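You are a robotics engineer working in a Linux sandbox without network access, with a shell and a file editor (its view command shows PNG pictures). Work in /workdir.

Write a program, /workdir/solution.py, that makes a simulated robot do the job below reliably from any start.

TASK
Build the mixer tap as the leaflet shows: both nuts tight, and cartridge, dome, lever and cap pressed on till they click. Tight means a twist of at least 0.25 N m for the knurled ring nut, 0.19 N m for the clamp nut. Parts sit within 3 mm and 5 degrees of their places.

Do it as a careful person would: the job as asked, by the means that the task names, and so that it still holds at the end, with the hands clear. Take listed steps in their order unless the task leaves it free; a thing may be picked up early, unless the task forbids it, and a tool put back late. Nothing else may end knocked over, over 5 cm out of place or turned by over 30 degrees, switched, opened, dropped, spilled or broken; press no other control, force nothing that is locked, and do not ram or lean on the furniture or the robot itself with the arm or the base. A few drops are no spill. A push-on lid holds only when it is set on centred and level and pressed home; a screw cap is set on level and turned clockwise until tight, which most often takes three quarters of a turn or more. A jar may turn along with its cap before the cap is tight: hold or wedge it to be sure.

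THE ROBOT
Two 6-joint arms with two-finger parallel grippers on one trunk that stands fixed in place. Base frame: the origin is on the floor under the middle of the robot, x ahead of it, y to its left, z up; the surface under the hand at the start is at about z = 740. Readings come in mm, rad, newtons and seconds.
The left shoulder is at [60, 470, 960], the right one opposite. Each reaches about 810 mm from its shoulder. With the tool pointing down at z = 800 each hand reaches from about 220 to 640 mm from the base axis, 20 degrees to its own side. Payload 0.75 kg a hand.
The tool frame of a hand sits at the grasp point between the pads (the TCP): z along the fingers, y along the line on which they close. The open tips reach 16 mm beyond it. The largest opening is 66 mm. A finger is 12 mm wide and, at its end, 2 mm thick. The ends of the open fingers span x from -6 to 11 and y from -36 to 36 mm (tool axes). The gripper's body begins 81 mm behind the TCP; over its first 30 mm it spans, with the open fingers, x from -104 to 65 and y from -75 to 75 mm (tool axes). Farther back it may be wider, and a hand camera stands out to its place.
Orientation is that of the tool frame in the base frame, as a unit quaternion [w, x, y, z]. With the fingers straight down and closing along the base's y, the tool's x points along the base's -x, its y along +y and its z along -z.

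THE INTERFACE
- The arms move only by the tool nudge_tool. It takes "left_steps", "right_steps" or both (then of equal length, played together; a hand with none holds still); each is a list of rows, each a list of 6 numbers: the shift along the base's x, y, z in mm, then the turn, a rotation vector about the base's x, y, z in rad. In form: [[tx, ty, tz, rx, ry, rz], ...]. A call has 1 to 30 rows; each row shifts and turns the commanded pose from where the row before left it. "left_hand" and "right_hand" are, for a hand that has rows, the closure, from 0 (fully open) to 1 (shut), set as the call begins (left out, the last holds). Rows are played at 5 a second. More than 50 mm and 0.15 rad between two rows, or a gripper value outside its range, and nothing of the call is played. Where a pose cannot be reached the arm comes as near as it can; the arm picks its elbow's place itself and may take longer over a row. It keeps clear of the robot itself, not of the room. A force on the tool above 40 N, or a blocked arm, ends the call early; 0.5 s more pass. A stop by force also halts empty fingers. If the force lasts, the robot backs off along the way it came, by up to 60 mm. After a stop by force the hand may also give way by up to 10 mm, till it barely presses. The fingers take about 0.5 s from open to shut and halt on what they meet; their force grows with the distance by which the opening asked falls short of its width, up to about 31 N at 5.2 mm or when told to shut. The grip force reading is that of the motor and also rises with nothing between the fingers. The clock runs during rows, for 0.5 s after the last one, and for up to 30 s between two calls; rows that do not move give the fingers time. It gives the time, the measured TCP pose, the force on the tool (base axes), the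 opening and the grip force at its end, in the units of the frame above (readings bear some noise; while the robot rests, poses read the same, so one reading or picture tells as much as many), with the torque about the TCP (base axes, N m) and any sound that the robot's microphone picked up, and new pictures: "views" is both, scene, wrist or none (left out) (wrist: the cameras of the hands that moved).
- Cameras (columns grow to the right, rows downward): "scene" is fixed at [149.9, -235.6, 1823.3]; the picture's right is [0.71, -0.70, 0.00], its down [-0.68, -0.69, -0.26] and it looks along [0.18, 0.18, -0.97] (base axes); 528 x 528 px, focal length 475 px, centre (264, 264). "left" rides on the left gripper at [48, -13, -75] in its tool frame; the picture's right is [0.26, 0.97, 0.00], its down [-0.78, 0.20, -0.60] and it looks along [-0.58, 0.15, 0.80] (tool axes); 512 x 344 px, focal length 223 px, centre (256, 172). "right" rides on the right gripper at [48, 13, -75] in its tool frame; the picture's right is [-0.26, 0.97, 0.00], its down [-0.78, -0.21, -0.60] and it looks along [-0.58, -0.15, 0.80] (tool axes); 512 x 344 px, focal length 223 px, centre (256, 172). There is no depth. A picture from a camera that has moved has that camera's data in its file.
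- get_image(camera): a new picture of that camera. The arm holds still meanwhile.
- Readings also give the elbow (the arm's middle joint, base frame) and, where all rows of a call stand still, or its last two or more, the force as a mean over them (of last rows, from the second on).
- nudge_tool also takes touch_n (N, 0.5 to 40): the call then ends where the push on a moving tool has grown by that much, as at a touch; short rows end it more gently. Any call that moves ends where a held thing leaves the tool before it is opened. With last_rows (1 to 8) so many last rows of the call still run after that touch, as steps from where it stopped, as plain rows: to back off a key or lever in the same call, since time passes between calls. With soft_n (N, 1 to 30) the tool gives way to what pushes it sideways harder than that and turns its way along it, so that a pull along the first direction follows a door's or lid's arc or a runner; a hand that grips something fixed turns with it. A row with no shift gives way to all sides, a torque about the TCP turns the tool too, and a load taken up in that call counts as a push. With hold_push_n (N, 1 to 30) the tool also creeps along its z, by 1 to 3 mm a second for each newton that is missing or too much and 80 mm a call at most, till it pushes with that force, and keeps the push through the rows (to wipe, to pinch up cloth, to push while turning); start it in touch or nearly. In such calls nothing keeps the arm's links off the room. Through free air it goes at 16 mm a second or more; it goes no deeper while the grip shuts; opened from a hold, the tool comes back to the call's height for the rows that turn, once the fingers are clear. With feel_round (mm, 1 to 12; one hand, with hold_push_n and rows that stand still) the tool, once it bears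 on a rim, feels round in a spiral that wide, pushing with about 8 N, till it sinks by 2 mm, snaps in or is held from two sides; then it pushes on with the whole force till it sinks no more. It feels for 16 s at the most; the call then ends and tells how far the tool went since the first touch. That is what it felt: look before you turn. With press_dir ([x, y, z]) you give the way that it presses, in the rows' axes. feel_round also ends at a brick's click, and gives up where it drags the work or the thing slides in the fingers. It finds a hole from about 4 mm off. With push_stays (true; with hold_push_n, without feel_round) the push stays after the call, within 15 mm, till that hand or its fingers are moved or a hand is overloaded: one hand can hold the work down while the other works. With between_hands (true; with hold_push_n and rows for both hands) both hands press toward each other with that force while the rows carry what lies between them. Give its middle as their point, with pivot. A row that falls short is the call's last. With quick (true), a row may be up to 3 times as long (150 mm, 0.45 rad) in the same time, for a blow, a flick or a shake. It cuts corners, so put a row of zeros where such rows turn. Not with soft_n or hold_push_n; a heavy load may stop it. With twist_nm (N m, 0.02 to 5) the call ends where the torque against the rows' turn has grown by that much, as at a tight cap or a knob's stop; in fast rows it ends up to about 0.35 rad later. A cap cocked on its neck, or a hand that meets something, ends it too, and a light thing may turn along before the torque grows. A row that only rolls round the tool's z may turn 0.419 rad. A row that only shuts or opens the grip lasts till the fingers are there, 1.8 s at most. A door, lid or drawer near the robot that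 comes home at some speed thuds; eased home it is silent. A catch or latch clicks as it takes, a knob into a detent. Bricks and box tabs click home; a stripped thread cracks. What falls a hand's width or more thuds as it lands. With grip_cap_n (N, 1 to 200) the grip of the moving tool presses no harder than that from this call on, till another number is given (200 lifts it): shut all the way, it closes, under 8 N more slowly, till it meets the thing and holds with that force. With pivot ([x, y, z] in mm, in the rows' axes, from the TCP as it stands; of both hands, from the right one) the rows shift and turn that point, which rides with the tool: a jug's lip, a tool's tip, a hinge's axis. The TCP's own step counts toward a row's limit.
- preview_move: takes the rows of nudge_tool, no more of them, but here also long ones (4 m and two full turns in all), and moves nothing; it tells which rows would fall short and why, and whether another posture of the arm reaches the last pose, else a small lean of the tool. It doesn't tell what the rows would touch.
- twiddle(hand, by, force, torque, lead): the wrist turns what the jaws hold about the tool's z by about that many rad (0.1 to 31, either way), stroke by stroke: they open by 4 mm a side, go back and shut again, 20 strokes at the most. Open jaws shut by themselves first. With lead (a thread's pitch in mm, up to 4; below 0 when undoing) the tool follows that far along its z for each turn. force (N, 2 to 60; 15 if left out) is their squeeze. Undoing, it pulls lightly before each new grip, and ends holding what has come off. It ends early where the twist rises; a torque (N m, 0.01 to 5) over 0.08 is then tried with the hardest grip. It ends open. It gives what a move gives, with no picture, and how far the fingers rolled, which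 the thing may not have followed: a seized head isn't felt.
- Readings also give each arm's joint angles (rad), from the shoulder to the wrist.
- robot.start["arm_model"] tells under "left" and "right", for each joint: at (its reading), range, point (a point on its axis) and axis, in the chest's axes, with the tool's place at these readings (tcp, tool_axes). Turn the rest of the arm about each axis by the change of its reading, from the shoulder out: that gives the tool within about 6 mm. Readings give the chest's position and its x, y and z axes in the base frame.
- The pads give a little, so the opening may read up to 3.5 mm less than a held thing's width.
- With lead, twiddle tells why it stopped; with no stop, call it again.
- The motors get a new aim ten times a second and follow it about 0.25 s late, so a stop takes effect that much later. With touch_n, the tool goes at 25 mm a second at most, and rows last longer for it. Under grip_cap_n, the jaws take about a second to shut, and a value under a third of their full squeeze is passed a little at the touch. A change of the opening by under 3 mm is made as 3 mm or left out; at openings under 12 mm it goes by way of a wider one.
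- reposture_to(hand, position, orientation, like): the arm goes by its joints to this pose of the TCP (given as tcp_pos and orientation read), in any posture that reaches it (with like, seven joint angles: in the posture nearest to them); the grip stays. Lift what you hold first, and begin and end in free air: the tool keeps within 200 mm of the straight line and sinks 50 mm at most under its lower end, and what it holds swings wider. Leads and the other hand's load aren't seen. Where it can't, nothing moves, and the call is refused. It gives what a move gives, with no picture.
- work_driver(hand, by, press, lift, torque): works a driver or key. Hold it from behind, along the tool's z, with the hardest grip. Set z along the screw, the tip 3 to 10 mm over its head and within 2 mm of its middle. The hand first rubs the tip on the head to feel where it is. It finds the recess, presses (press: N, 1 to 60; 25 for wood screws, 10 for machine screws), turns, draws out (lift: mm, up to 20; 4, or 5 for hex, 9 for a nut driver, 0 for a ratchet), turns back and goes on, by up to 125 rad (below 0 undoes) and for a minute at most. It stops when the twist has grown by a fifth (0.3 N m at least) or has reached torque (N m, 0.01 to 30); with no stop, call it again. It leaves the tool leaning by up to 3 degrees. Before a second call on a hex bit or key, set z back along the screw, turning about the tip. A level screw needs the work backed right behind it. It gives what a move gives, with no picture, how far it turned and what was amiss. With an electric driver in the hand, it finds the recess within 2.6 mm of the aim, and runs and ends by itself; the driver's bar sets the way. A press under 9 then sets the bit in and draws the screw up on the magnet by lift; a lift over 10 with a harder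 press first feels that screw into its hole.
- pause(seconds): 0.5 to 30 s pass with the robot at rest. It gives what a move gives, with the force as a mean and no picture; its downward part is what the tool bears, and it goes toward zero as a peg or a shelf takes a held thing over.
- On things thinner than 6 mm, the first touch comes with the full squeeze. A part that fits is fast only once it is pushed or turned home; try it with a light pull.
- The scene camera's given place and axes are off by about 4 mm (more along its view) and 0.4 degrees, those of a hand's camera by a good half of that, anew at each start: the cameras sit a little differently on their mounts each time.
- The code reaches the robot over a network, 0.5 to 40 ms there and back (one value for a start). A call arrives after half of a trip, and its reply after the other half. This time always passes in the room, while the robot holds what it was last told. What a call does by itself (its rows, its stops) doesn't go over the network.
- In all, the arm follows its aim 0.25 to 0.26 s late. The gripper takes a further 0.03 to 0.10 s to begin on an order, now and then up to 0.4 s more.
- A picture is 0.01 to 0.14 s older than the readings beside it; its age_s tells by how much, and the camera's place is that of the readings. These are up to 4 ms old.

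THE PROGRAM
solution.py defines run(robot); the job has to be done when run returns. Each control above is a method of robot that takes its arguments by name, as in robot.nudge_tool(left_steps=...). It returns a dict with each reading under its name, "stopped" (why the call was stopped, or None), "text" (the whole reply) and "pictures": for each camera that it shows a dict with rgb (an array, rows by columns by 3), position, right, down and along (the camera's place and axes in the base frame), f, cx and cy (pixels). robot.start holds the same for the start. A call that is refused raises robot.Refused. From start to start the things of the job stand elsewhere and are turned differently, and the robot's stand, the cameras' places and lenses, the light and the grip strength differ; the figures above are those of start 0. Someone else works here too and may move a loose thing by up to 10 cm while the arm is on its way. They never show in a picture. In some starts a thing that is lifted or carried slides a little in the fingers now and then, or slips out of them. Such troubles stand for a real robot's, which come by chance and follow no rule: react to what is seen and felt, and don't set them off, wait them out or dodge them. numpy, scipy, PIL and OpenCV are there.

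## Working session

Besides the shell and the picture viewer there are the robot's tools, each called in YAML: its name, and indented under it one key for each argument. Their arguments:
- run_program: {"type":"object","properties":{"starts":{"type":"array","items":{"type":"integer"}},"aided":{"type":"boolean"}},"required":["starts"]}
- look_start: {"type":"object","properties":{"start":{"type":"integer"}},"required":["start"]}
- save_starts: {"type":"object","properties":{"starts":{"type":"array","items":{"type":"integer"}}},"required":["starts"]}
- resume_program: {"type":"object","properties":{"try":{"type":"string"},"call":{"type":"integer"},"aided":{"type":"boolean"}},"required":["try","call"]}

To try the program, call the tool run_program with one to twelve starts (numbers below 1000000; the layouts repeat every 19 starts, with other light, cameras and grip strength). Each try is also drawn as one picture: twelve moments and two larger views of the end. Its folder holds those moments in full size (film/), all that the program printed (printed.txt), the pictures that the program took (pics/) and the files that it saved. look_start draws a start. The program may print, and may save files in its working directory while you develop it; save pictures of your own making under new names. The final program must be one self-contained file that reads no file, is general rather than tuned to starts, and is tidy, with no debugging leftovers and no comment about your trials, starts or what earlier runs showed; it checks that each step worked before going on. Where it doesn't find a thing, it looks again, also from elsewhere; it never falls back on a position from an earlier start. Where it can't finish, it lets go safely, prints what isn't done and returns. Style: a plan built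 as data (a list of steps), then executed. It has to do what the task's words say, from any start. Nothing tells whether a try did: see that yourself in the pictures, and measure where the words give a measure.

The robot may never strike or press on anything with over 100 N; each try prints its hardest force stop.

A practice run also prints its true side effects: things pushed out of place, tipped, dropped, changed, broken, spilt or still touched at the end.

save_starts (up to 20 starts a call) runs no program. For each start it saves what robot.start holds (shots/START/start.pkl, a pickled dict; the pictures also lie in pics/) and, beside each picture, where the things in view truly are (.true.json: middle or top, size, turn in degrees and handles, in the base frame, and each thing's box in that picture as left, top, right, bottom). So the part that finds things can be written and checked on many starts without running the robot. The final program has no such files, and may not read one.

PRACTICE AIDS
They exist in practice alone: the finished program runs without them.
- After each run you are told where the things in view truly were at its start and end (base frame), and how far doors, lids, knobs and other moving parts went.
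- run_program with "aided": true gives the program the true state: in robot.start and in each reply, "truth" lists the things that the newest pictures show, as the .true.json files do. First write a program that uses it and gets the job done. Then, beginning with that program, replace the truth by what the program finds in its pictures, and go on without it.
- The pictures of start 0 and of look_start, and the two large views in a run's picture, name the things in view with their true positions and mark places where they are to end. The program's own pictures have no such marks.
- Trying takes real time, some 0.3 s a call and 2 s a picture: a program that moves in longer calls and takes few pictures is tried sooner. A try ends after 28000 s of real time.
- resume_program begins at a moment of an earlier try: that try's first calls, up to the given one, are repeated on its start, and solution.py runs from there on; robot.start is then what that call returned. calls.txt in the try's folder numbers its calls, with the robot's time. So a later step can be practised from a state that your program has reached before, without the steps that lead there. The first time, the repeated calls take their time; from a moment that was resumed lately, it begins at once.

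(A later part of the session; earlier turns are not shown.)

View /workdir/runs/036_start66/film.png

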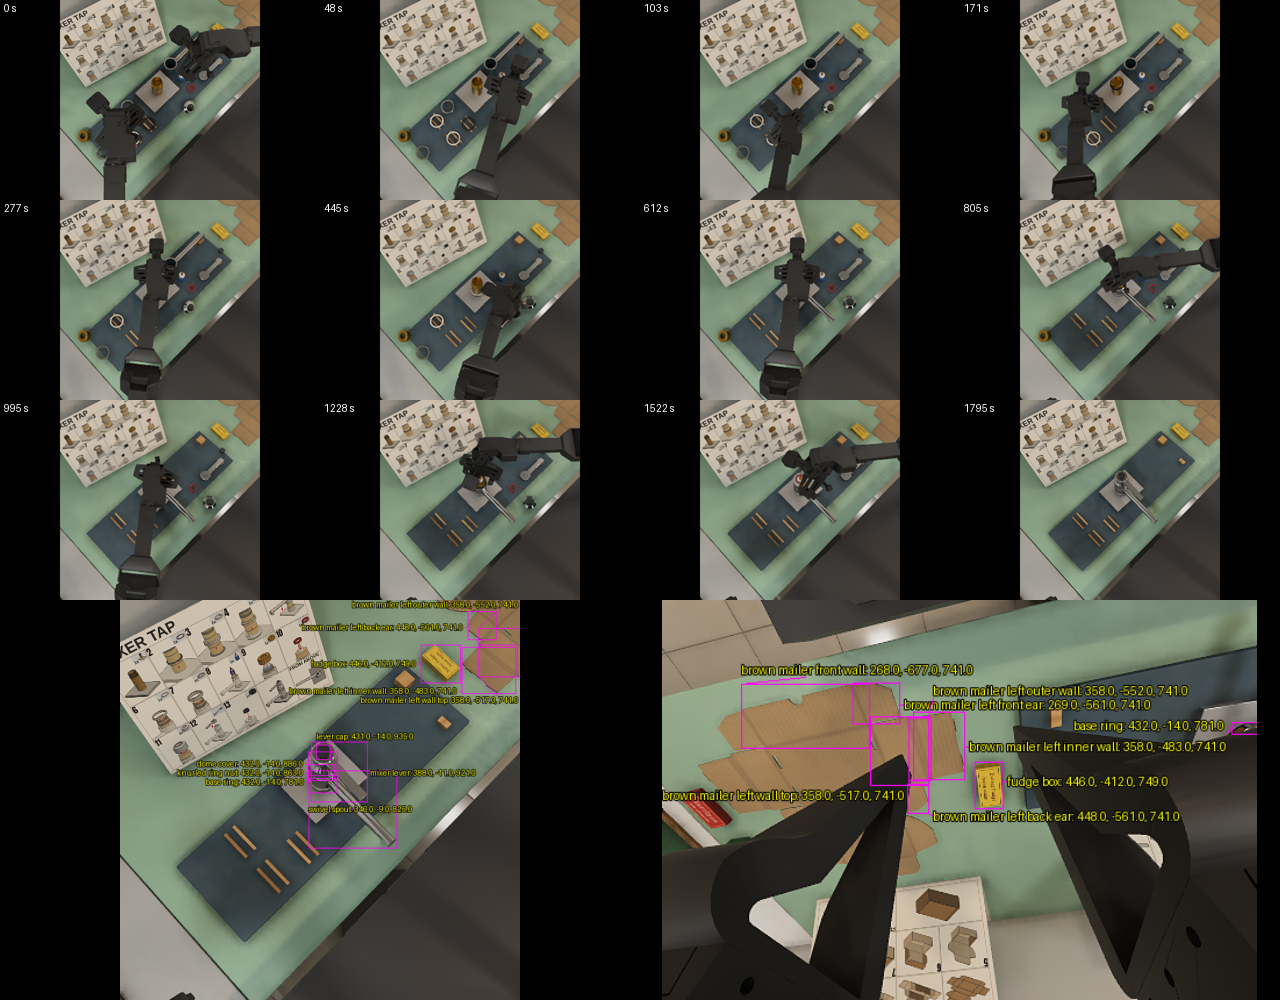

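```bash
cd /workdir; wc -l src/*.py; ls runs | tail -20
```

```text
    94 src/a_base.py
   191 src/b_shapes.py
    66 src/c_models.py
   119 src/d_vision.py
    91 src/e_kin.py
    95 src/f_fit.py
   223 src/g_arm.py
    87 src/h_space.py
   259 src/i_find.py
   124 src/j_grasp.py
   338 src/k_bench.py
   528 src/l_build.py
  2215 total
034_start39
034_start40
034_start41
035_start38
035_start40
035_start41
035_start44
035_start49
036_start57
036_start58
036_start61
036_start62
036_start63
036_start64
036_start65
036_start66
036_start67
036_start68
036_start69
036_start70
```

```bash
cd /workdir; cat src/a_base.py src/g_arm.py
```

```text
import functools
import itertools
import math
from dataclasses import dataclass

import cv2
import numpy as np
from scipy.spatial.transform import Rotation

X, Y, Z = np.eye(3)
DOWN = np.diag([-1.0, 1.0, -1.0])   # fingers straight down, closing along the base's y
HANDS = ("left", "right")


class Trouble(Exception):
    """A step did not work out."""


# ---------------------------------------------------------------- geometry

def turn(vector):
    return cv2.Rodrigues(np.asarray(vector, float))[0]


def turn_of(matrix):
    return Rotation.from_matrix(matrix).as_rotvec()


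def about(axis, degrees):
    return turn(unit(axis) * math.radians(degrees))


def unit(v):
    v = np.asarray(v, float)
    return v / (np.linalg.norm(v, axis=-1, keepdims=True) + 1e-12)


def norm(v):
    return np.linalg.norm(v, axis=-1)


def angle(a, b):
    return math.degrees(math.acos(np.clip(unit(a) @ unit(b), -1, 1)))


def bearing(v):
    return math.degrees(math.atan2(v[1], v[0]))


def wrap(degrees):
    return (degrees + 180) % 360 - 180


def swing(a, b):
    """The least rotation that takes direction a to direction b."""
    axis = np.cross(a, b)
    if norm(axis) < 1e-9:
        axis = np.cross(a, X if abs(unit(a)[0]) < 0.9 else Y)
    return about(axis, angle(a, b))


class Pose:
    """A place p (mm) and axes R; poses compose with @, and calling one maps points."""

    def __init__(self, p=(0, 0, 0), R=np.eye(3)):
        self.p, self.R = np.array(p, float), np.array(R, float)

    def __call__(self, points):
        return np.asarray(points, float) @ self.R.T + self.p

    def __matmul__(self, other):
        return Pose(self(other.p), self.R @ other.R)

    @property
    def inv(self):
        return Pose(-self.p @ self.R, self.R.T)

    @property
    def z(self):
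        return self.R[:, 2]

    def shifted(self, shift):
        return Pose(self.p + shift, self.R)

    def turned(self, rotation, pivot=None):
        pivot = self.p if pivot is None else np.asarray(pivot, float)
        return Pose(rotation @ (self.p - pivot) + pivot, rotation @ self.R)

    def toward(self, other, share):
        return Pose(self.p + (other.p - self.p) * share, turn(turn_of(other.R @ self.R.T) * share) @ self.R)

    def gap(self, other):
        """Distance (mm) and angle (degrees) to another pose."""
        return norm(other.p - self.p), math.degrees(norm(turn_of(other.R @ self.R.T)))


# ---------------------------------------------------------------- the arms

class Play:
    """By how much each joint's command must lead it: for its sag, and for its play either way. Learnt on the way.

    The state: the commanded pose's unknown offset (shift in the base frame, turn in the tool frame),
    and for each joint the sag per mm of lever, a passing bias, and half the play.
    """

    WIDTH = np.radians([0.12, 0.62, 0.38, 0.14, 0.17, 0.15])
    SAG = np.radians([0, 3.0, 1.3, 1.5, 1.3, 0]) / 1000
    STIFFNESS = np.array([350, 320, 450, 60, 80, 7]) * 1000.0     # N mm per rad
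    BIAS, SLIP = math.radians(0.16), math.radians(0.13)

    def __init__(self, linkage):
        self.linkage = linkage
        self.state = np.r_[np.zeros(6), self.SAG, np.zeros(6), self.WIDTH]
        self.doubt = np.diag(np.r_[np.zeros(6), self.SAG * 0.2, np.full(6, self.BIAS), self.WIDTH * 0.2] ** 2)

    @property
    def width(self):
        return self.state[18:]

    def terms(self, q, side):
        """The leads as a linear function of the state, and the tool's motion (turn in its own frame) per joint."""
        axes, points, tool = self.linkage.chain(q)
        motion = np.c_[np.cross(axes, tool.p - points), axes @ tool.R].T
        weight = np.array([tool.p, 0.35 * points[2] + 0.65 * points[4], points[4], tool.p, tool.p, tool.p])
        levers = (axes * np.cross(weight - points, Z)).sum(1)
        return np.c_[-np.linalg.inv(motion), np.diag(levers), np.eye(6), np.diag(side * np.ones(6))], motion

    def lead(self, q, side=0):
        return self.terms(q, side)[0] @ self.state

    def restart(self, q):
        """Returns the command that holds the arm where it stands, of which little is known."""
        self.state[:6], self.doubt[:6], self.doubt[:, :6] = 0, 0, 0
        spread = self.terms(q, 0)[1] * (self.WIDTH + np.radians([0.1, 0, 0, 0.1, 0.1, 1]))
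        self.doubt[:6, :6] = spread @ spread.T
        return q + self.lead(q)

    def learn(self, q, lead, way, went, travel):
        keep = np.ones(24)
        keep[12:18] = math.exp(-4 * travel - 0.02)
        self.state, self.doubt = self.state * keep, self.doubt * np.outer(keep, keep) + np.diag(1 - keep ** 2) * self.BIAS ** 2
        side = np.where(went, way, np.sign(lead - self.lead(q)))
        for joint, slope in enumerate(self.terms(q, side)[0]):
            surprise, spread = lead[joint] - slope @ self.state, self.doubt @ slope
            if went[joint] or surprise * side[joint] > 0:
                gain = spread / (slope @ spread + self.SLIP ** 2)
                self.state, self.doubt = self.state + gain * surprise, self.doubt - np.outer(gain, spread)
        self.state[18:] = np.clip(self.width, self.WIDTH * 0.4, self.WIDTH * 1.7)


class Arm:
    """One arm. Poses are true poses of its TCP, angles are readings. Its commands are made joint by joint."""

    NOTCH = math.radians(0.088)     # the finest step of a joint's command

    def __init__(self, robot, hand):
        self.robot, self.hand, self.fellow = robot, hand, None
        self.linkage = Linkage(robot.start["arm_model"][hand], np.array(robot.start["chest position"]))
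        self.calibration, self.play = Calibration(self.linkage), Play(self.linkage)
        self.load = None
        self.clicked, self.gains = False, 1
        self.note(robot.start)
        self.lose_command()

    def note(self, reply):
        w, x, y, z = reply[self.hand + "_orientation"]
        self.read = Pose(reply[self.hand + "_tcp_pos"], Rotation.from_quat([x, y, z, w]).as_matrix())
        self.q = self.linkage.solve(self.read)
        self.opening, self.reply = reply[self.hand + "_gripper_width"], reply
        self.force, self.torque = np.array(reply[self.hand + "_wrist_force"]), np.array(reply[self.hand + "_torque"])

    def lose_command(self):
        """After a control has moved the command by itself, takes it to be where the arm stands."""
        self.command = self.play.restart(self.q)

    @property
    def pose(self):
        return self.calibration.true(self.read)

    def reaches(self, pose, spare=8.0):
        q, margin = self.calibration.angles(pose), 0.06 + 0.005 * spare
        inside = np.all((q > self.linkage.limits[0] + margin) & (q < self.linkage.limits[1] - margin)) and q[4] > 0.3
        return inside and self.spare(pose) > spare

    def spare(self, pose):
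        return self.linkage.stretch(pose.shifted(-self.calibration.values[6:9])) - 3

    def drawn_in(self, pose, spare=10.0):
        """A pose, shifted level toward the shoulder if it is beyond reach."""
        for _ in range(3):
            if (lack := spare - self.spare(pose)) > 0:
                pose = pose.shifted(unit((self.linkage.shoulder - pose.p + self.linkage.hand * pose.z) * [1, 1, 0]) * lack)
        return pose

    def angles(self, pose):
        """The angles for a pose, or for a near one if it is beyond the arm."""
        return np.clip(self.calibration.angles(self.drawn_in(pose, 0)), *self.linkage.limits + [[0.03], [-0.03]])

    def azimuth(self, point):
        return bearing(point - self.linkage.shoulder)

    def call(self, control, **arguments):
        try:
            reply = getattr(self.robot, control)(**arguments)
        except self.robot.Refused as refusal:
            raise Trouble(f"a move of the {self.hand} arm was refused: {refusal}") from refusal
        for arm in (self, self.fellow):
            arm.note(reply)
        self.clicked |= any(text.startswith("heard") and ("snap" in text or "click" in text) for text in reply["text"].splitlines())
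        return reply

    def send(self, commands, closure=None, **options):
        """Plays joint commands, one a row. Returns why they were cut short, or None."""
        rows, last = [], self.linkage.chain(self.command)[2]
        for command in commands:
            pose = self.linkage.chain(command)[2]
            row = offset(pose, last)
            parts = int(max(norm(row[:3]) / 49, norm(row[3:]) / 0.148)) + 1
            rows, last = rows + [(row / parts).tolist()] * parts, pose
        if closure is not None:
            options[self.hand + "_hand"] = closure
        for first in range(0, len(rows), 30):
            stopped = self.call("nudge_tool", **{self.hand + "_steps": rows[first:first + 30]}, **options)["stopped"]
            if stopped:
                self.lose_command()
                return stopped
        self.command = commands[-1]
        return None

    def follow(self, path, free=True, **options):
        """Takes the joints along a path of angles. In free air, learns from it where their play lies."""
        start, last, since, way, commands = self.q, self.q, self.q, np.zeros(6), []
        side = (self.command - self.q - self.play.lead(self.q)) / self.play.width
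        for q in path:
            moves = abs(q - last) > self.NOTCH * 0.8
            since = np.where(moves & (np.sign(q - last) != way), last, since)
            way, last = np.where(moves, np.sign(q - last), way), np.where(moves, q, last)
            side = np.where(moves, way, side)
            commands.append(last + self.play.lead(last, side))
        stopped = self.send(commands + commands[-1:], **options)
        if free and not stopped:
            went = way * (self.q - since) > self.NOTCH
            self.play.learn(self.q, self.command - self.q, way, went, norm((self.q - start)[:5]))
        return stopped

    def bearing_on(self, goal, force, tip=(0, 0, 0)):
        """The command with which the tool, held at a pose, bears on its point `tip` with a force."""
        q = self.angles(goal)
        yields = self.slopes(tip)[:3].T @ force / Play.STIFFNESS
        return q + yields + self.play.lead(q, np.sign(yields) * [0, 1, 0, 0, 0, 0])

    def line(self, goal, pace, start=None):
        """The angles along a straight way to a pose, with rows of at most `pace` mm."""
        start = self.pose if start is None else start
        distance, degrees = start.gap(goal)
        count = int(max(distance, degrees * 4) / pace) + 1
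        return [self.angles(start.toward(goal, (k + 1) / count)) for k in range(count)]

    def sweep(self, goal, start=None):
        """The angles along a way to a pose on which each joint turns evenly."""
        start, end = self.q if start is None else start, self.angles(goal)
        count = int(np.max(abs(end - start) / [0.07, 0.08, 0.08, 0.12, 0.12, 0.13])) + 2
        return list(np.linspace(start, end, count + 1)[1:])

    def slopes(self, tip):
        """How a point of the tool shifts, and the tool turns, with each joint."""
        slopes = self.linkage.jacobian(self.q + self.calibration.values[:6])
        slopes[:3] += np.cross(slopes[3:].T, self.pose.R @ tip).T
        return slopes

    def settle(self, goal, within=0.7, tip=(0, 0, 0), tries=6, height=0.5):
        """Corrects the pose, by the joints that do it best, till the tool's point `tip` is in place."""
        goal, weights = self.drawn_in(goal, 0), np.r_[1, 1, height, 40, 40, 20]
        for _ in range(tries):
            pose = self.pose
            miss = np.r_[goal(tip) - pose(tip), turn_of(goal.R @ pose.R.T)] * weights
            if norm(miss[:3]) < within and norm(miss[3:]) < within * 1.2 or self.force[2] > 11:
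                break
            slopes, options = self.slopes(tip) * weights[:, None], []
            for used in itertools.product((0, 1), repeat=6):
                step = np.linalg.lstsq(slopes * used, miss, rcond=None)[0]
                options.append((norm(slopes @ step - miss) ** 2 + ((slopes * used * Play.SLIP) ** 2).sum(), step))
            step = min(options[1:], key=lambda option: option[0])[1]
            self.follow([self.q + step / max(1, abs(step).max() / 0.05)])

    def go(self, path):
        if self.follow(path):
            raise Trouble(f"the {self.hand} arm was stopped: {self.reply['stopped']}")

    def move(self, goal, pace=25.0):
        self.go(self.line(goal, pace))

    def relax(self):
        """Takes off any push."""
        self.send([self.q + self.play.lead(self.q)] * 2)

    def wiggle(self, first, last, tip=(0, 0, 0)):
        """Leads the tool's tip twice round, by the wrist alone, on a radius that goes from first to last (mm)."""
        wrist = np.linalg.pinv(self.slopes(tip)[[0, 1, 5], 3:])
        turns = np.arange(1, 15) * (2 * np.pi / 7.4) + np.random.uniform(0, 2 * np.pi)
        circle = np.linspace(first, last, len(turns))[:, None] * np.c_[np.cos(turns), np.sin(turns), 0 * turns]
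        return self.send([self.command + np.r_[0, 0, 0, wrist @ shift] for shift in circle] + [self.command] * 2)

    def open(self, opening):
        if abs(self.opening - opening) > 1.5:
            self.send([self.command] * 3, 1 - opening / 66)

    def shut(self):
        self.send([self.command] * 5, 1.0)

    def look(self):
        self.send([self.command], views="wrist")
        picture = Picture(self.reply["pictures"][self.hand], self.gains)
        picture.read, picture.angles = self.read, self.q
        self.calibration.place(picture)
        picture.mask_fingers(picture.tool, self.opening)
        return picture
```

```bash
cd /workdir; cat src/j_grasp.py src/k_bench.py
```

```text
# ---------------------------------------------------------------- ways to hold the parts

TIP = 16.0          # the finger tips lie this far beyond the TCP
HOUSING = [Block((-24, -77, -110), (24, 77, -74)), Block((-36, -32, -200), (32, 32, -100)), Block((-106, -27, -152), (-30, 27, -106)),
           Block((22, -27, -95), (59, 27, -70)), Block((22, -27, -95), (66, 27, -80))]
FINGER = np.array([(-75, -28, 24, 28), (-45, -28, 24, 28), (-28, -20, 14, 25), (-15, -14, 12, 14), (0, -8, 10, 6),
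                   (TIP, -6, 6, 3)])      # z, least and greatest x, thickness


def facing(yaw, lean=0.0):
    """The tool's axes when its camera looks toward the bearing `yaw`, and its fingers lean that way."""
    return about(Z, yaw) @ about(Y, -lean) @ DOWN


@functools.cache
def gripper(opening):
    """Points on the gripper, in the tool frame, and how far each should stay above things."""
    levels = np.r_[np.arange(TIP, -30, -5.0), np.arange(-35, -75, -10.0)]
    low, high, thick = (np.interp(levels, FINGER[:, 0], FINGER[:, k]) for k in (1, 2, 3))
    fingers = [np.c_[x, side * (opening / 2 + y), levels]
               for side in (1, -1) for x in (low, (low + high) / 2, high) for y in (0 * thick, thick)]
    points = np.concatenate(fingers + [block.surface(16) for block in HOUSING])
    return np.float32(points), np.float32(np.interp(points[:, 2], [-60, -10, 5], [5, 2, -1]))


@dataclass(eq=False)
class Pinch:
    """A round stretch of a part, from height `low` to `high` along an axis, that the fingers can close on."""
    width: float        # as the opening reads when it is held
    low: float
    high: float
    beyond: float       # how far the tips go past the middle of their touch
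    spins: tuple = tuple(range(0, 360, 15))
    leans: tuple = tuple(range(-175, 181, 5))
    axis: Pose = Pose()
    aside: float = 0.0  # for a ring's wall: its distance from the axis

    @property
    def opening(self):
        return min(66, round(self.width + (14 if self.aside else 20)))

    def tool(self, spin, lean):
        R = facing(spin, lean)
        room = -self.beyond * R[2, 2] + math.copysign(6 * R[2, 0], -R[2, 2])
        height = np.clip((self.low if R[2, 2] <= 0 else self.high) + room, self.low, self.high)
        return self.axis @ Pose(Z * height + R @ [0, self.aside, self.beyond - TIP], R)


# The first pinch of a part is the one with which it goes on the tap.
PINCHES = {
    "base seal": [Pinch(4.5, 0.3, 4.5, 3.5, leans=tuple(range(-40, 41, 5)), aside=25.5)],
    "base ring": [Pinch(57, 1.5, 9, 5)],
    "slide ring": [Pinch(53.5, 0.8, 6.2, 4)],
    "spout": [Pinch(55, 43.5, 54, 6, spins=(45, 60, 75, 90, 105, 120, 135, 225, 240, 255, 270, 285, 300, 315),
                    leans=tuple(range(-35, 36, 5))),
              Pinch(21, 33, 33, 10, tuple(range(0, 360, 5)), (-90, 90), Pose(PIPE[0], swing(Z, PIPE[1] - PIPE[0])))],
    "ring nut": [Pinch(54.5, 2.5, 10.5, 6)],
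    "cartridge": [Pinch(22.5, 40, 49, 6, leans=tuple(range(-35, 36, 5))), Pinch(33, 20, 34, 10)],
    "clamp nut": [Pinch(47.5, 6, 18, 10)],
    "limiter ring": [Pinch(30.5, 1, 7.2, 4)],
    "dome": [Pinch(54.5, 8, 22, 10)],
    "lever": [Pinch(43, 4, 17, 10)],
    "cap": [Pinch(22.6, 1.2, 8.5, 4)],
}
TWINS = {"base ring": "ring nut", "ring nut": "base ring"}      # they look alike, but differ in width
# Where the finger tips, at this opening, can press on a part from above.
TOPS = {"cartridge": Pinch(14, 50.5, 50.5, 0), "dome": Pinch(34, 32, 32, 0), "lever": Pinch(26, 20, 20, 0), "cap": Pinch(4, 10.5, 10.5, 0)}
# Where the fingers take a part on the tap to swivel it.
HANDLES = {"spout": Pose([-140, 0, 49], DOWN), "lever": Pose([-85, 0, 28], DOWN)}


@dataclass(eq=False)
class Grasp:
    pinch: Pinch
    lean: int
    tool: Pose      # in the part's frame
    kind: tuple     # grasps of one kind differ only by a turn of a round part about its axis


@functools.cache
def grasps(name):
    """A part's grasps, by their kind."""
    found, shape = {}, SHAPES[name]
    for number, pinch in enumerate(PINCHES[name]):
        points = gripper(pinch.opening)[0]
        points = np.r_[points, points[points[:, 2] > 0] - Z * 12]
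        for spin, lean in itertools.product(pinch.spins, pinch.leans):
            tool = pinch.tool(spin, lean)
            if name not in POINTED or shape.depth(tool(points)).max() < -1.5:
                kind = number, lean, spin * (name in POINTED)
                found.setdefault(kind, []).append(Grasp(pinch, lean, tool, kind))
    return found


def slant(pose):
    """How far a tool is from pointing straight down (degrees)."""
    return math.degrees(math.acos(np.clip(-pose.R[2, 2], -1, 1)))


def backed(tool, distance):
    return tool.shifted(-tool.z * distance)


def clears(relief, tool, opening):
    points, margins = gripper(opening)
    points = tool(points)
    return (relief.at(points) + margins - points[:, 2]).max() < 0


@functools.cache
def set_down_grasps(name, stance):
    """The grasps with which a part can be set down on a flat top, in a stance. The spout may be let go tipped: it rocks upright."""
    rest, usable = stances(name)[stance], []
    for tip in (0, 24, -24) if (name, stance) == ("spout", "upright") else (0,):
        tipped = rest.turned(about(X, tip), -28 * np.sign(tip) * Y)
        tipped = tipped.shifted(Z * (rest(SHAPES[name].surface(4))[:, 2].min() - tipped(SHAPES[name].surface(4))[:, 2].min()))
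        for grasp in itertools.chain(*grasps(name).values()):
            tool, (points, margins) = tipped @ grasp.tool, gripper(grasp.pinch.opening)
            level = abs(tool.R[2, 1]) < (0.8 if name in POINTED else 0.05)
            if level and slant(tool) < 56 and (tool(points)[:, 2] - margins).min() > 0 and (not tip or slant(rest @ grasp.tool) > 60):
                usable.append(Grasp(grasp.pinch, grasp.lean, rest.inv @ tool, grasp.kind))
    return usable


# ---------------------------------------------------------------- the bench: what is where, and moving over it

# Views of the whole workplace by the left arm (the right arm's are mirrored): aim on the board, bearing, lean.
SURVEY = ((0, 170, 0, -10), (130, 190, 35, 0), (0, 320, 40, -10), (-30, 290, 90, -10), (120, 250, -10, 0), (-130, 290, 0, -25),
          (0, 200, -90, -10), (-120, 90, -60, -20), (-170, 0, -85, -10), (25, 0, -45, 0), (-60, -100, -70, 10))


@dataclass(eq=False)
class Load:
    thing: Thing
    grasp: Grasp
    pose: Pose      # of the part, in the tool frame


class Bench:
    def __init__(self, robot):
        self.robot = robot
        self.arms = [Arm(robot, hand) for hand in HANDS]
        self.arms[0].fellow, self.arms[1].fellow = self.arms[::-1]
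        self.board = self.body = None       # the body's shape grows with each part that is fitted
        self.loose, self.last_seen = [], {}

    @property
    def known(self):
        return [self.board, self.body] + self.loose

    @property
    def ground(self):
        return self.bare.plus([Thing("body", SHAPES["body"], self.body.pose)])

    def relief(self, without=None, margin=4):
        return self.fixed.plus([thing for thing in self.known[1:] if thing is not without], margin)

    # ---- moving

    def park(self, arm):
        rest = Pose([250, math.copysign(450, arm.linkage.shoulder[1]), 1050], DOWN)
        if arm.pose.gap(rest)[0] > 40:
            if self.board is None:
                arm.go(arm.sweep(rest))
            else:
                self.travel(arm, rest, park=False)

    @staticmethod
    def bulk(arm):
        """Points on the gripper and on what it holds, in the tool frame."""
        points = gripper(round(arm.opening))[0][::2]
        return np.r_[points, arm.load.pose(arm.load.thing.shape.surface(8))] if arm.load else points

    def travel(self, arm, goal, park=True):
        """Takes the tool to a pose in the open, by the lowest way that clears everything."""
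        if park:
            self.park(arm.fellow)
        start, points, relief = arm.pose, self.bulk(arm), self.relief(arm.load and arm.load.thing, 14)
        for height in min(start.p[2], goal.p[2]) + np.arange(0, 331, 11):
            ends = [arm.drawn_in(pose.shifted(Z * max(0, height - pose.p[2]))) for pose in (start, goal)]
            path = arm.sweep(ends[1], arm.angles(ends[0]))
            on_the_way = (arm.calibration.true(arm.linkage.chain(q)[2]) for q in steps(arm.angles(ends[0]), path[-1], 0.04))
            if all(relief.lift(pose(points)) < -14 for pose in on_the_way):
                break
        up, down = (arm.line(b, 22, a) * int(a.gap(b)[0] > 3) for a, b in ((start, ends[0]), (ends[1], goal)))
        arm.go(up + up[-1:] + path + path[-1:] + down)

    # ---- looking

    def view(self, arm, aim, yaw, lean=-10, height=260):
        """A picture of a place, from above. Returns none if the arm cannot get there."""
        relief = self.relief(arm.load and arm.load.thing, 20)
        for lean, lift in itertools.product(range(lean, 45, 5), (0, 40, 80)):
            R = facing(yaw, lean)
            ray = R @ about(Y, -20) @ Z
            tool = Pose(aim + ray * (height + lift) / ray[2] - R @ [48, 0, -75], R)
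            if arm.reaches(tool, 15) and relief.lift(tool(self.bulk(arm))) < -22:
                self.travel(arm, tool)
                return [arm.look()]
        return []

    def look_over(self, arm):
        side = np.sign(arm.linkage.shoulder[1])
        return sum((self.view(arm, self.board.pose([x, y * side, 0]), yaw * side, lean) for x, y, yaw, lean in SURVEY), [])

    def nearest(self, place):
        """The arm that is busy with a part, or else the one that is nearer to a place."""
        return min(self.arms, key=lambda arm: (arm.load is None, norm(place - arm.linkage.shoulder)))

    def look_round(self, place, views=((-50, -10), (0, 5), (50, -10), (0, -20))):
        arm, aim = self.nearest(place), np.r_[place[:2], BOARD_Z]
        return sum((self.view(arm, aim, arm.azimuth(aim) + turn_by, lean) for turn_by, lean in views), [])

    def find_board(self):
        """Finds the board from the scene camera. Till more is known, keeps well clear of all on it and behind it."""
        for arm in self.arms:
            self.park(arm)
        board = Thing("board", BOARD, Pose([430, 0, BOARD_Z]))
        scene = Picture(self.robot.get_image(camera="scene")["pictures"]["scene"])
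        if seek(board, [scene], grid(steps(-200, 200, 8), steps(-280, 280, 10), [0]), range(-30, 31, 3), 2.0) < 0.3:
            raise Trouble("the board is not in sight")
        self.board, self.body = board, Thing("body", SHAPES["body"], board.pose @ Pose([25, 0, 0]))
        self.bare = bare_ground(board.pose)
        behind = board.pose.inv(self.bare.places)[..., 0] - 135
        self.fixed = Relief(board.pose, np.float32(np.clip(TABLE_Z + behind * LEAFLET_SLOPE, 885, 1020)))

    def survey(self, names):
        """Looks over everything with both hands' cameras, calibrates the arms on the board, and finds the parts."""
        pictures = []
        for arm in self.arms:
            views, things = self.look_over(arm), [self.board, self.body]
            rough_calibration(arm.calibration, views, things)
            calibrate(arm.calibration, views, things, [], (16, 12, 8, 6))
            share = calibrate(arm.calibration, views, things[:1], things[1:], (4, 3, 2, 2))
            NOTE("calibrated", arm.hand, len(views), share, np.degrees(arm.calibration.values[:6]), arm.calibration.values[6:9], self.body.pose.p)
            if share < 0.45:
                arm.calibration.values[:] = 0
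                raise Trouble(f"the {arm.hand} camera's pictures do not fit the board")
            arm.gains = white_balance(views, self.board)
            for picture in views:
                picture.balance(arm.gains)
                picture.mask_fingers(picture.tool, arm.opening)
            pictures += views
        haze = Haze(pictures, self.ground)
        leaflet, table = find_leaflet(haze), find_table(haze)
        self.table = table * (widened(leaflet, 3) < TABLE_Z + 1)
        self.loose = find_parts(names, pictures, haze, self.table * (haze.ground.heights < 800), self.known[:2])
        parts = Relief(self.board.pose).plus(self.loose, 14).heights > TABLE_Z
        clutter = (haze.shares[BARE, :6].max(0) < 0.3) & ~parts & (widened(self.bare.heights, 8) < BOARD_Z)
        clutter = widened(widened(np.uint8(clutter), -4), 8) * 21 + (1 - table) * 2
        beyond = abs(self.board.pose.inv(self.bare.places)[..., 1]) > HIGH[1] - 4
        self.fixed = Relief(self.board.pose, np.float32(np.max(
            [self.bare.heights, widened(leaflet, 6), TABLE_Z + clutter + 60 * beyond], axis=0)))
        NOTE("found", survey=(self, pictures, haze))

    def lose(self, thing, place):
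        self.loose.remove(thing)
        self.last_seen[thing.name] = place

    def search(self, name):
        """Looks for a part again: about the place where it was, then everywhere."""
        near = self.last_seen.pop(name, None)
        for everywhere in (False, True)[near is None:]:
            pictures = sum((self.look_over(arm) for arm in self.arms), []) if everywhere else self.look_round(near)
            if pictures:
                haze = Haze(pictures, self.ground)
                free = self.table * (haze.ground.heights < 800)
                if not everywhere:
                    free = free * (norm((self.bare.places - near)[..., :2]) < 190)
                found = find_parts([name], pictures, haze, free, self.known)
                self.loose += found
                NOTE("searched", name, everywhere, [(t.centre, angle(t.pose.z, Z)) for t in found], survey=(self, pictures, haze))
                if found:
                    return found[0]
        raise Trouble(f"the {name} is not in sight")

    def see_again(self, thing, picture):
        """Corrects a loose part's pose from a close picture. Returns whether it is still about there."""
        seen = Thing(thing.name, thing.shape, thing.pose)
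        spread = (3, 3, 0.1, 0.05, 0.05, 3) if lies_flat(thing) else (2, 2, 1, 1.5, 1.5, 2)
        share = fit(seen, [picture], spread, (9, 6, 4, 3, 2), [other for other in self.known if other is not thing])
        NOTE("see", thing.name, share, seen.pose.p - thing.pose.p, np.degrees(turn_of(seen.pose.R @ thing.pose.R.T)), pic=(picture, [seen]))
        if share > 0.27:
            thing.pose = seen.pose
        else:
            self.lose(thing, thing.centre)
        return share > 0.27

    def see_body(self, pictures):
        """Corrects the tap's pose; its yaw only if the plate shows. Returns whether it is still about there."""
        seen, loads = Thing("body", self.body.shape, self.body.pose), [arm.load.thing for arm in self.arms if arm.load]
        outlines = [picture.expect(seen, loads) for picture in pictures]
        plate = sum(weights[norm((points - seen.pose.p)[:, :2]) > 50].sum() for points, *_, weights, _ in outlines)
        share = fit(seen, pictures, (4, 4, 0.01, 0.001, 0.001, 3 if plate > 30 else 0.01), (7, 4, 3, 2), loads)
        NOTE("body", share, "plate", plate, seen.pose.p - self.body.pose.p, bearing(seen.pose.R[:, 0]), pic=(pictures[0], [seen]))
        if share > 0.38:
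            self.body.pose = seen.pose
        return share > 0.38

    def find_body(self):
        """Takes a good look at the tap, and seeks it round about if it has moved. Returns the pictures."""
        pictures = []
        for views in (((-40, -10), (40, -10)), ((0, -20), (-80, -10), (80, -10))):
            pictures += self.look_round(self.body.pose([-30, 0, 0]), views)
            if pictures and self.see_body(pictures):
                return pictures
            seen = Thing("body", self.body.shape, self.body.pose)
            if pictures and seek(seen, pictures, grid(steps(-110, 110, 5), steps(-110, 110, 5), [0]), range(-44, 45, 4), 3.0) > 0.38:
                NOTE("sought body", seen.pose.p - self.body.pose.p, bearing(seen.pose.R[:, 0]), pic=(pictures[0], [seen]))
                self.body.pose = seen.pose
                return pictures
        raise Trouble("the tap is not in sight")

    @staticmethod
    def holds(arm):
        width = arm.load.grasp.pinch.width
        return abs(arm.opening - width) < min(3.5, width * 0.6)

    def see_load(self, arm, picture):
        """Checks that the part is still in the hand, and sees how it sits there."""
        load = arm.load
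        if not self.holds(arm):
            raise Trouble(f"the {load.thing.name} has slipped out of the {arm.hand} hand")
        load.thing.pose = picture.tool @ load.pose
        seen = Thing(load.thing.name, load.thing.shape, load.thing.pose)
        share = fit_in_hand(seen, picture, load.grasp.pinch.aside > 0, [self.body])
        NOTE("load", seen.name, arm.opening, share, (picture.tool.inv @ seen.pose).p - load.pose.p, np.degrees(turn_of(seen.pose.R @ load.thing.pose.R.T)) @ picture.tool.R, pic=(picture, [seen]))
        if share > 0.35:
            load.thing.pose, load.pose = seen.pose, picture.tool.inv @ seen.pose

    # ---- picking up and setting down

    @staticmethod
    def picks(arm, thing, relief, kinds, spare=8):
        """The grasps of these kinds with which an arm can take a part where it lies, each with its cost."""
        if norm(thing.centre - arm.linkage.shoulder) > 830:
            return
        for grasp in (grasp for kind in kinds for grasp in grasps(thing.name)[kind]):
            if thing.pose.R[2] @ grasp.tool.z > -0.55:
                continue
            tool, opening = thing.pose @ grasp.tool, grasp.pinch.opening
            if (arm.spare(tool) > spare and all(clears(relief, backed(tool, back), opening) for back in (0, 20, 42))
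                    and clears(relief, backed(tool, 42), 66) and arm.reaches(tool, spare) and arm.reaches(backed(tool, 42), 0)):
                cramped = sum(not clears(relief, tool.shifted(5 * way), opening) for way in (X, -X, Y, -Y))
                roll = abs(math.degrees(arm.angles(tool)[5]))
                yield 0.5 * slant(tool) + 40 * abs(tool.R[2, 1]) + 3 * cramped + max(0, roll - 60) / 15, arm, grasp

    def pick(self, arm, thing, grasp):
        """Takes a part up. Returns False, with the hand empty, if it no longer lies where it did."""
        before, opening = thing.pose, grasp.pinch.opening
        NOTE("pick", arm.hand, thing.name, grasp.kind, thing.centre, "tilt", angle(thing.pose.z, Z), "slant", slant(thing.pose @ grasp.tool))
        arm.open(66)
        self.travel(arm, backed(thing.pose @ grasp.tool, 42))
        if not self.see_again(thing, arm.look()):
            return False
        tool = thing.pose @ grasp.tool
        if thing.pose.gap(before)[0] > 7 or not arm.reaches(tool, -1):
            return False
        arm.open(opening)
        self.approach(arm, tool)
        held, touch = arm.pose.inv @ thing.pose, grasp.tool(Z * TIP)
        NOTE("at", arm.pose.p - tool.p, arm.force)
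        arm.shut()
        if thing.name not in POINTED:
            held = held.turned(swing(held.R @ grasp.tool.R[:, 1], Y), held(touch))
        arm.load = Load(thing, grasp, held.shifted(-Y * held(touch)[1]))
        if not self.holds(arm):
            raise Trouble(f"the fingers closed to {arm.opening:.0f} mm on the {thing.name}")
        twin = TWINS.get(thing.name)
        if twin and abs(arm.opening - PINCHES[twin][0].width) < abs(arm.opening - grasp.pinch.width) - 0.6:
            self.let_go(arm)
            for other in self.loose:
                other.name = TWINS.get(other.name, other.name)
                other.shape = SHAPES[other.name]
            return False
        arm.move(arm.drawn_in(arm.pose.shifted(Z * 24), min(10, arm.spare(tool))), 6)
        return True

    @staticmethod
    def approach(arm, tool):
        tip = Z * TIP
        arm.go(arm.line(backed(tool, 22), 8) + arm.line(backed(tool, 12), 5, backed(tool, 22)))
        arm.settle(backed(tool, 12), 1.0, tip, height=0.15 + slant(tool) / 60)
        arm.move(tool, 4)
        arm.settle(tool, 1.1, tip, 4, height=0.8)

    def set_down(self, arm, planned, rest):
        """Puts the part in the hand down, with the tool about in its planned pose, so that it comes to lie in the pose `rest`."""
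        load = arm.load
        thing, release = load.thing, planned @ load.grasp.tool.inv
        NOTE("set down", thing.name, rest.p, "tilt", angle(rest.z, Z), "slant", slant(planned))
        self.travel(arm, arm.drawn_in(planned.shifted(Z * 22)))
        self.see_load(arm, arm.look())
        tool = release @ load.pose.inv
        if not (arm.reaches(tool, 3) and clears(self.relief(thing), tool.shifted(Z * 3), load.grasp.pinch.opening)):
            tool = planned.shifted(Z * self.ground.lift((planned @ load.pose)(thing.shape.surface(4))))
        arm.move(tool.shifted(Z * 7), 5)
        arm.settle(tool.shifted(Z * 7), 1.5, load.pose.p, 3)
        arm.follow(arm.line(tool.shifted(-Z), 2.5), free=False)
        NOTE("down", (arm.pose @ load.pose).p - release.p, arm.force)
        self.let_go(arm)
        thing.pose = rest.shifted((thing.centre - release(thing.shape.centre)) * [1, 1, 0])
        arm.open(66)
        self.see_again(thing, arm.look())

    @staticmethod
    def let_go(arm, clear=None):
        """Opens the fingers without a push on the part, and draws them back, or to the pose `clear`."""
        load, arm.load = arm.load, None
        arm.relax()
        load.thing.pose = arm.pose @ load.pose
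        arm.open(load.grasp.pinch.opening)
        goal = clear or arm.drawn_in(backed(arm.pose, 42))
        if arm.follow(arm.line(goal, 8)):
            arm.move(goal, 8)

    def rests(self, name, stance, relief, room):
        """The poses in which a part could be set down with room around it."""
        rest, level = stances(name)[stance], np.maximum(widened(relief.heights, room), widened(self.bare.heights, 6))
        level[(level > widened(self.bare.heights, -6)) | (level > BOARD_Z)] = np.nan
        places = self.bare.places[::6, ::6][np.isfinite(level[::6, ::6])]
        for yaw in range(0, 360, 360 if stance == "upright" and name not in POINTED else 15):
            turned = Pose(R=self.board.pose.R @ about(Z, yaw)) @ rest
            under = level.take(relief.cells(turned(SHAPES[name].surface(12)) + places[:, None]))
            for place in places[np.all(under == places[:, 2:], axis=1)]:
                yield turned.shifted(place)

    def ways_down(self, thing, picks, stance, relief, good, rooms=(14, 4, 0), most=2000):
        """Ways to set a part down in a stance, at a place that is `good`, after one of the picks: arm, grasp, tool, pose.

        They come cheapest first, one for each arm and kind of grasp. Of the places with room, `most` are tried.
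        """
        best = {(arm, grasp.kind): (cost, grasp) for cost, arm, grasp in sorted(picks, key=lambda pick: -pick[0])}
        inside = cv2.distanceTransform(np.uint8(self.table), cv2.DIST_L2, 3) * Relief.CELL
        verdict = functools.cache(lambda rest: good(Thing(thing.name, thing.shape, rest)))
        for room in rooms:
            ways = [(arm, variant, *best[arm, variant.kind]) for arm in self.arms for variant in set_down_grasps(thing.name, stance)
                    if (arm, variant.kind) in best]
            rests = list(self.rests(thing.name, stance, relief, room)) if ways else []
            if not rests:
                continue
            rests = [rests[k] for k in np.random.default_rng(0).permutation(len(rests))[:most]]
            origins, axes = np.array([rest.p for rest in rests]), np.array([rest.R for rest in rests])
            centres = origins + axes @ thing.shape.centre
            toll = norm(centres - thing.centre) / 60 + np.maximum(0, 55 - inside.take(relief.cells(centres))) / 4
            toll += 9 * ((norm(centres - thing.centre) < 10) & (axes[:, :, 2] @ thing.pose.z > 0.99))
            costs = np.empty((len(ways), len(rests)), np.float32)
            for row, (arm, variant, cost, _) in zip(costs, ways):
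                reach = norm(origins + axes @ backed(variant.tool, arm.linkage.hand).p - arm.linkage.shoulder)
                roll = (axes @ variant.tool.R[:, 0] * unit(origins - arm.linkage.shoulder)).sum(1)
                row[:] = (cost + toll + 0.3 * slant(rests[0] @ variant.tool) + 2 * roll
                          + np.where((reach < arm.linkage.upper + arm.linkage.fore - 20) & (reach > 220), 0, np.inf))
            for index in np.argsort(costs, None)[:min(np.isfinite(costs).sum(), 200000)].tolist():
                (arm, variant, _, grasp), rest = ways[index // len(rests)], rests[index % len(rests)]
                if (arm, grasp.kind) in best and verdict(rest):
                    tool = rest @ variant.tool
                    if all(clears(relief, pose, opening) and arm.reaches(pose)
                           for pose, opening in ((tool, min(66, grasp.pinch.opening + 6)), (backed(tool, 42), 66))):
                        del best[arm, grasp.kind]
                        yield arm, grasp, tool, rest
```

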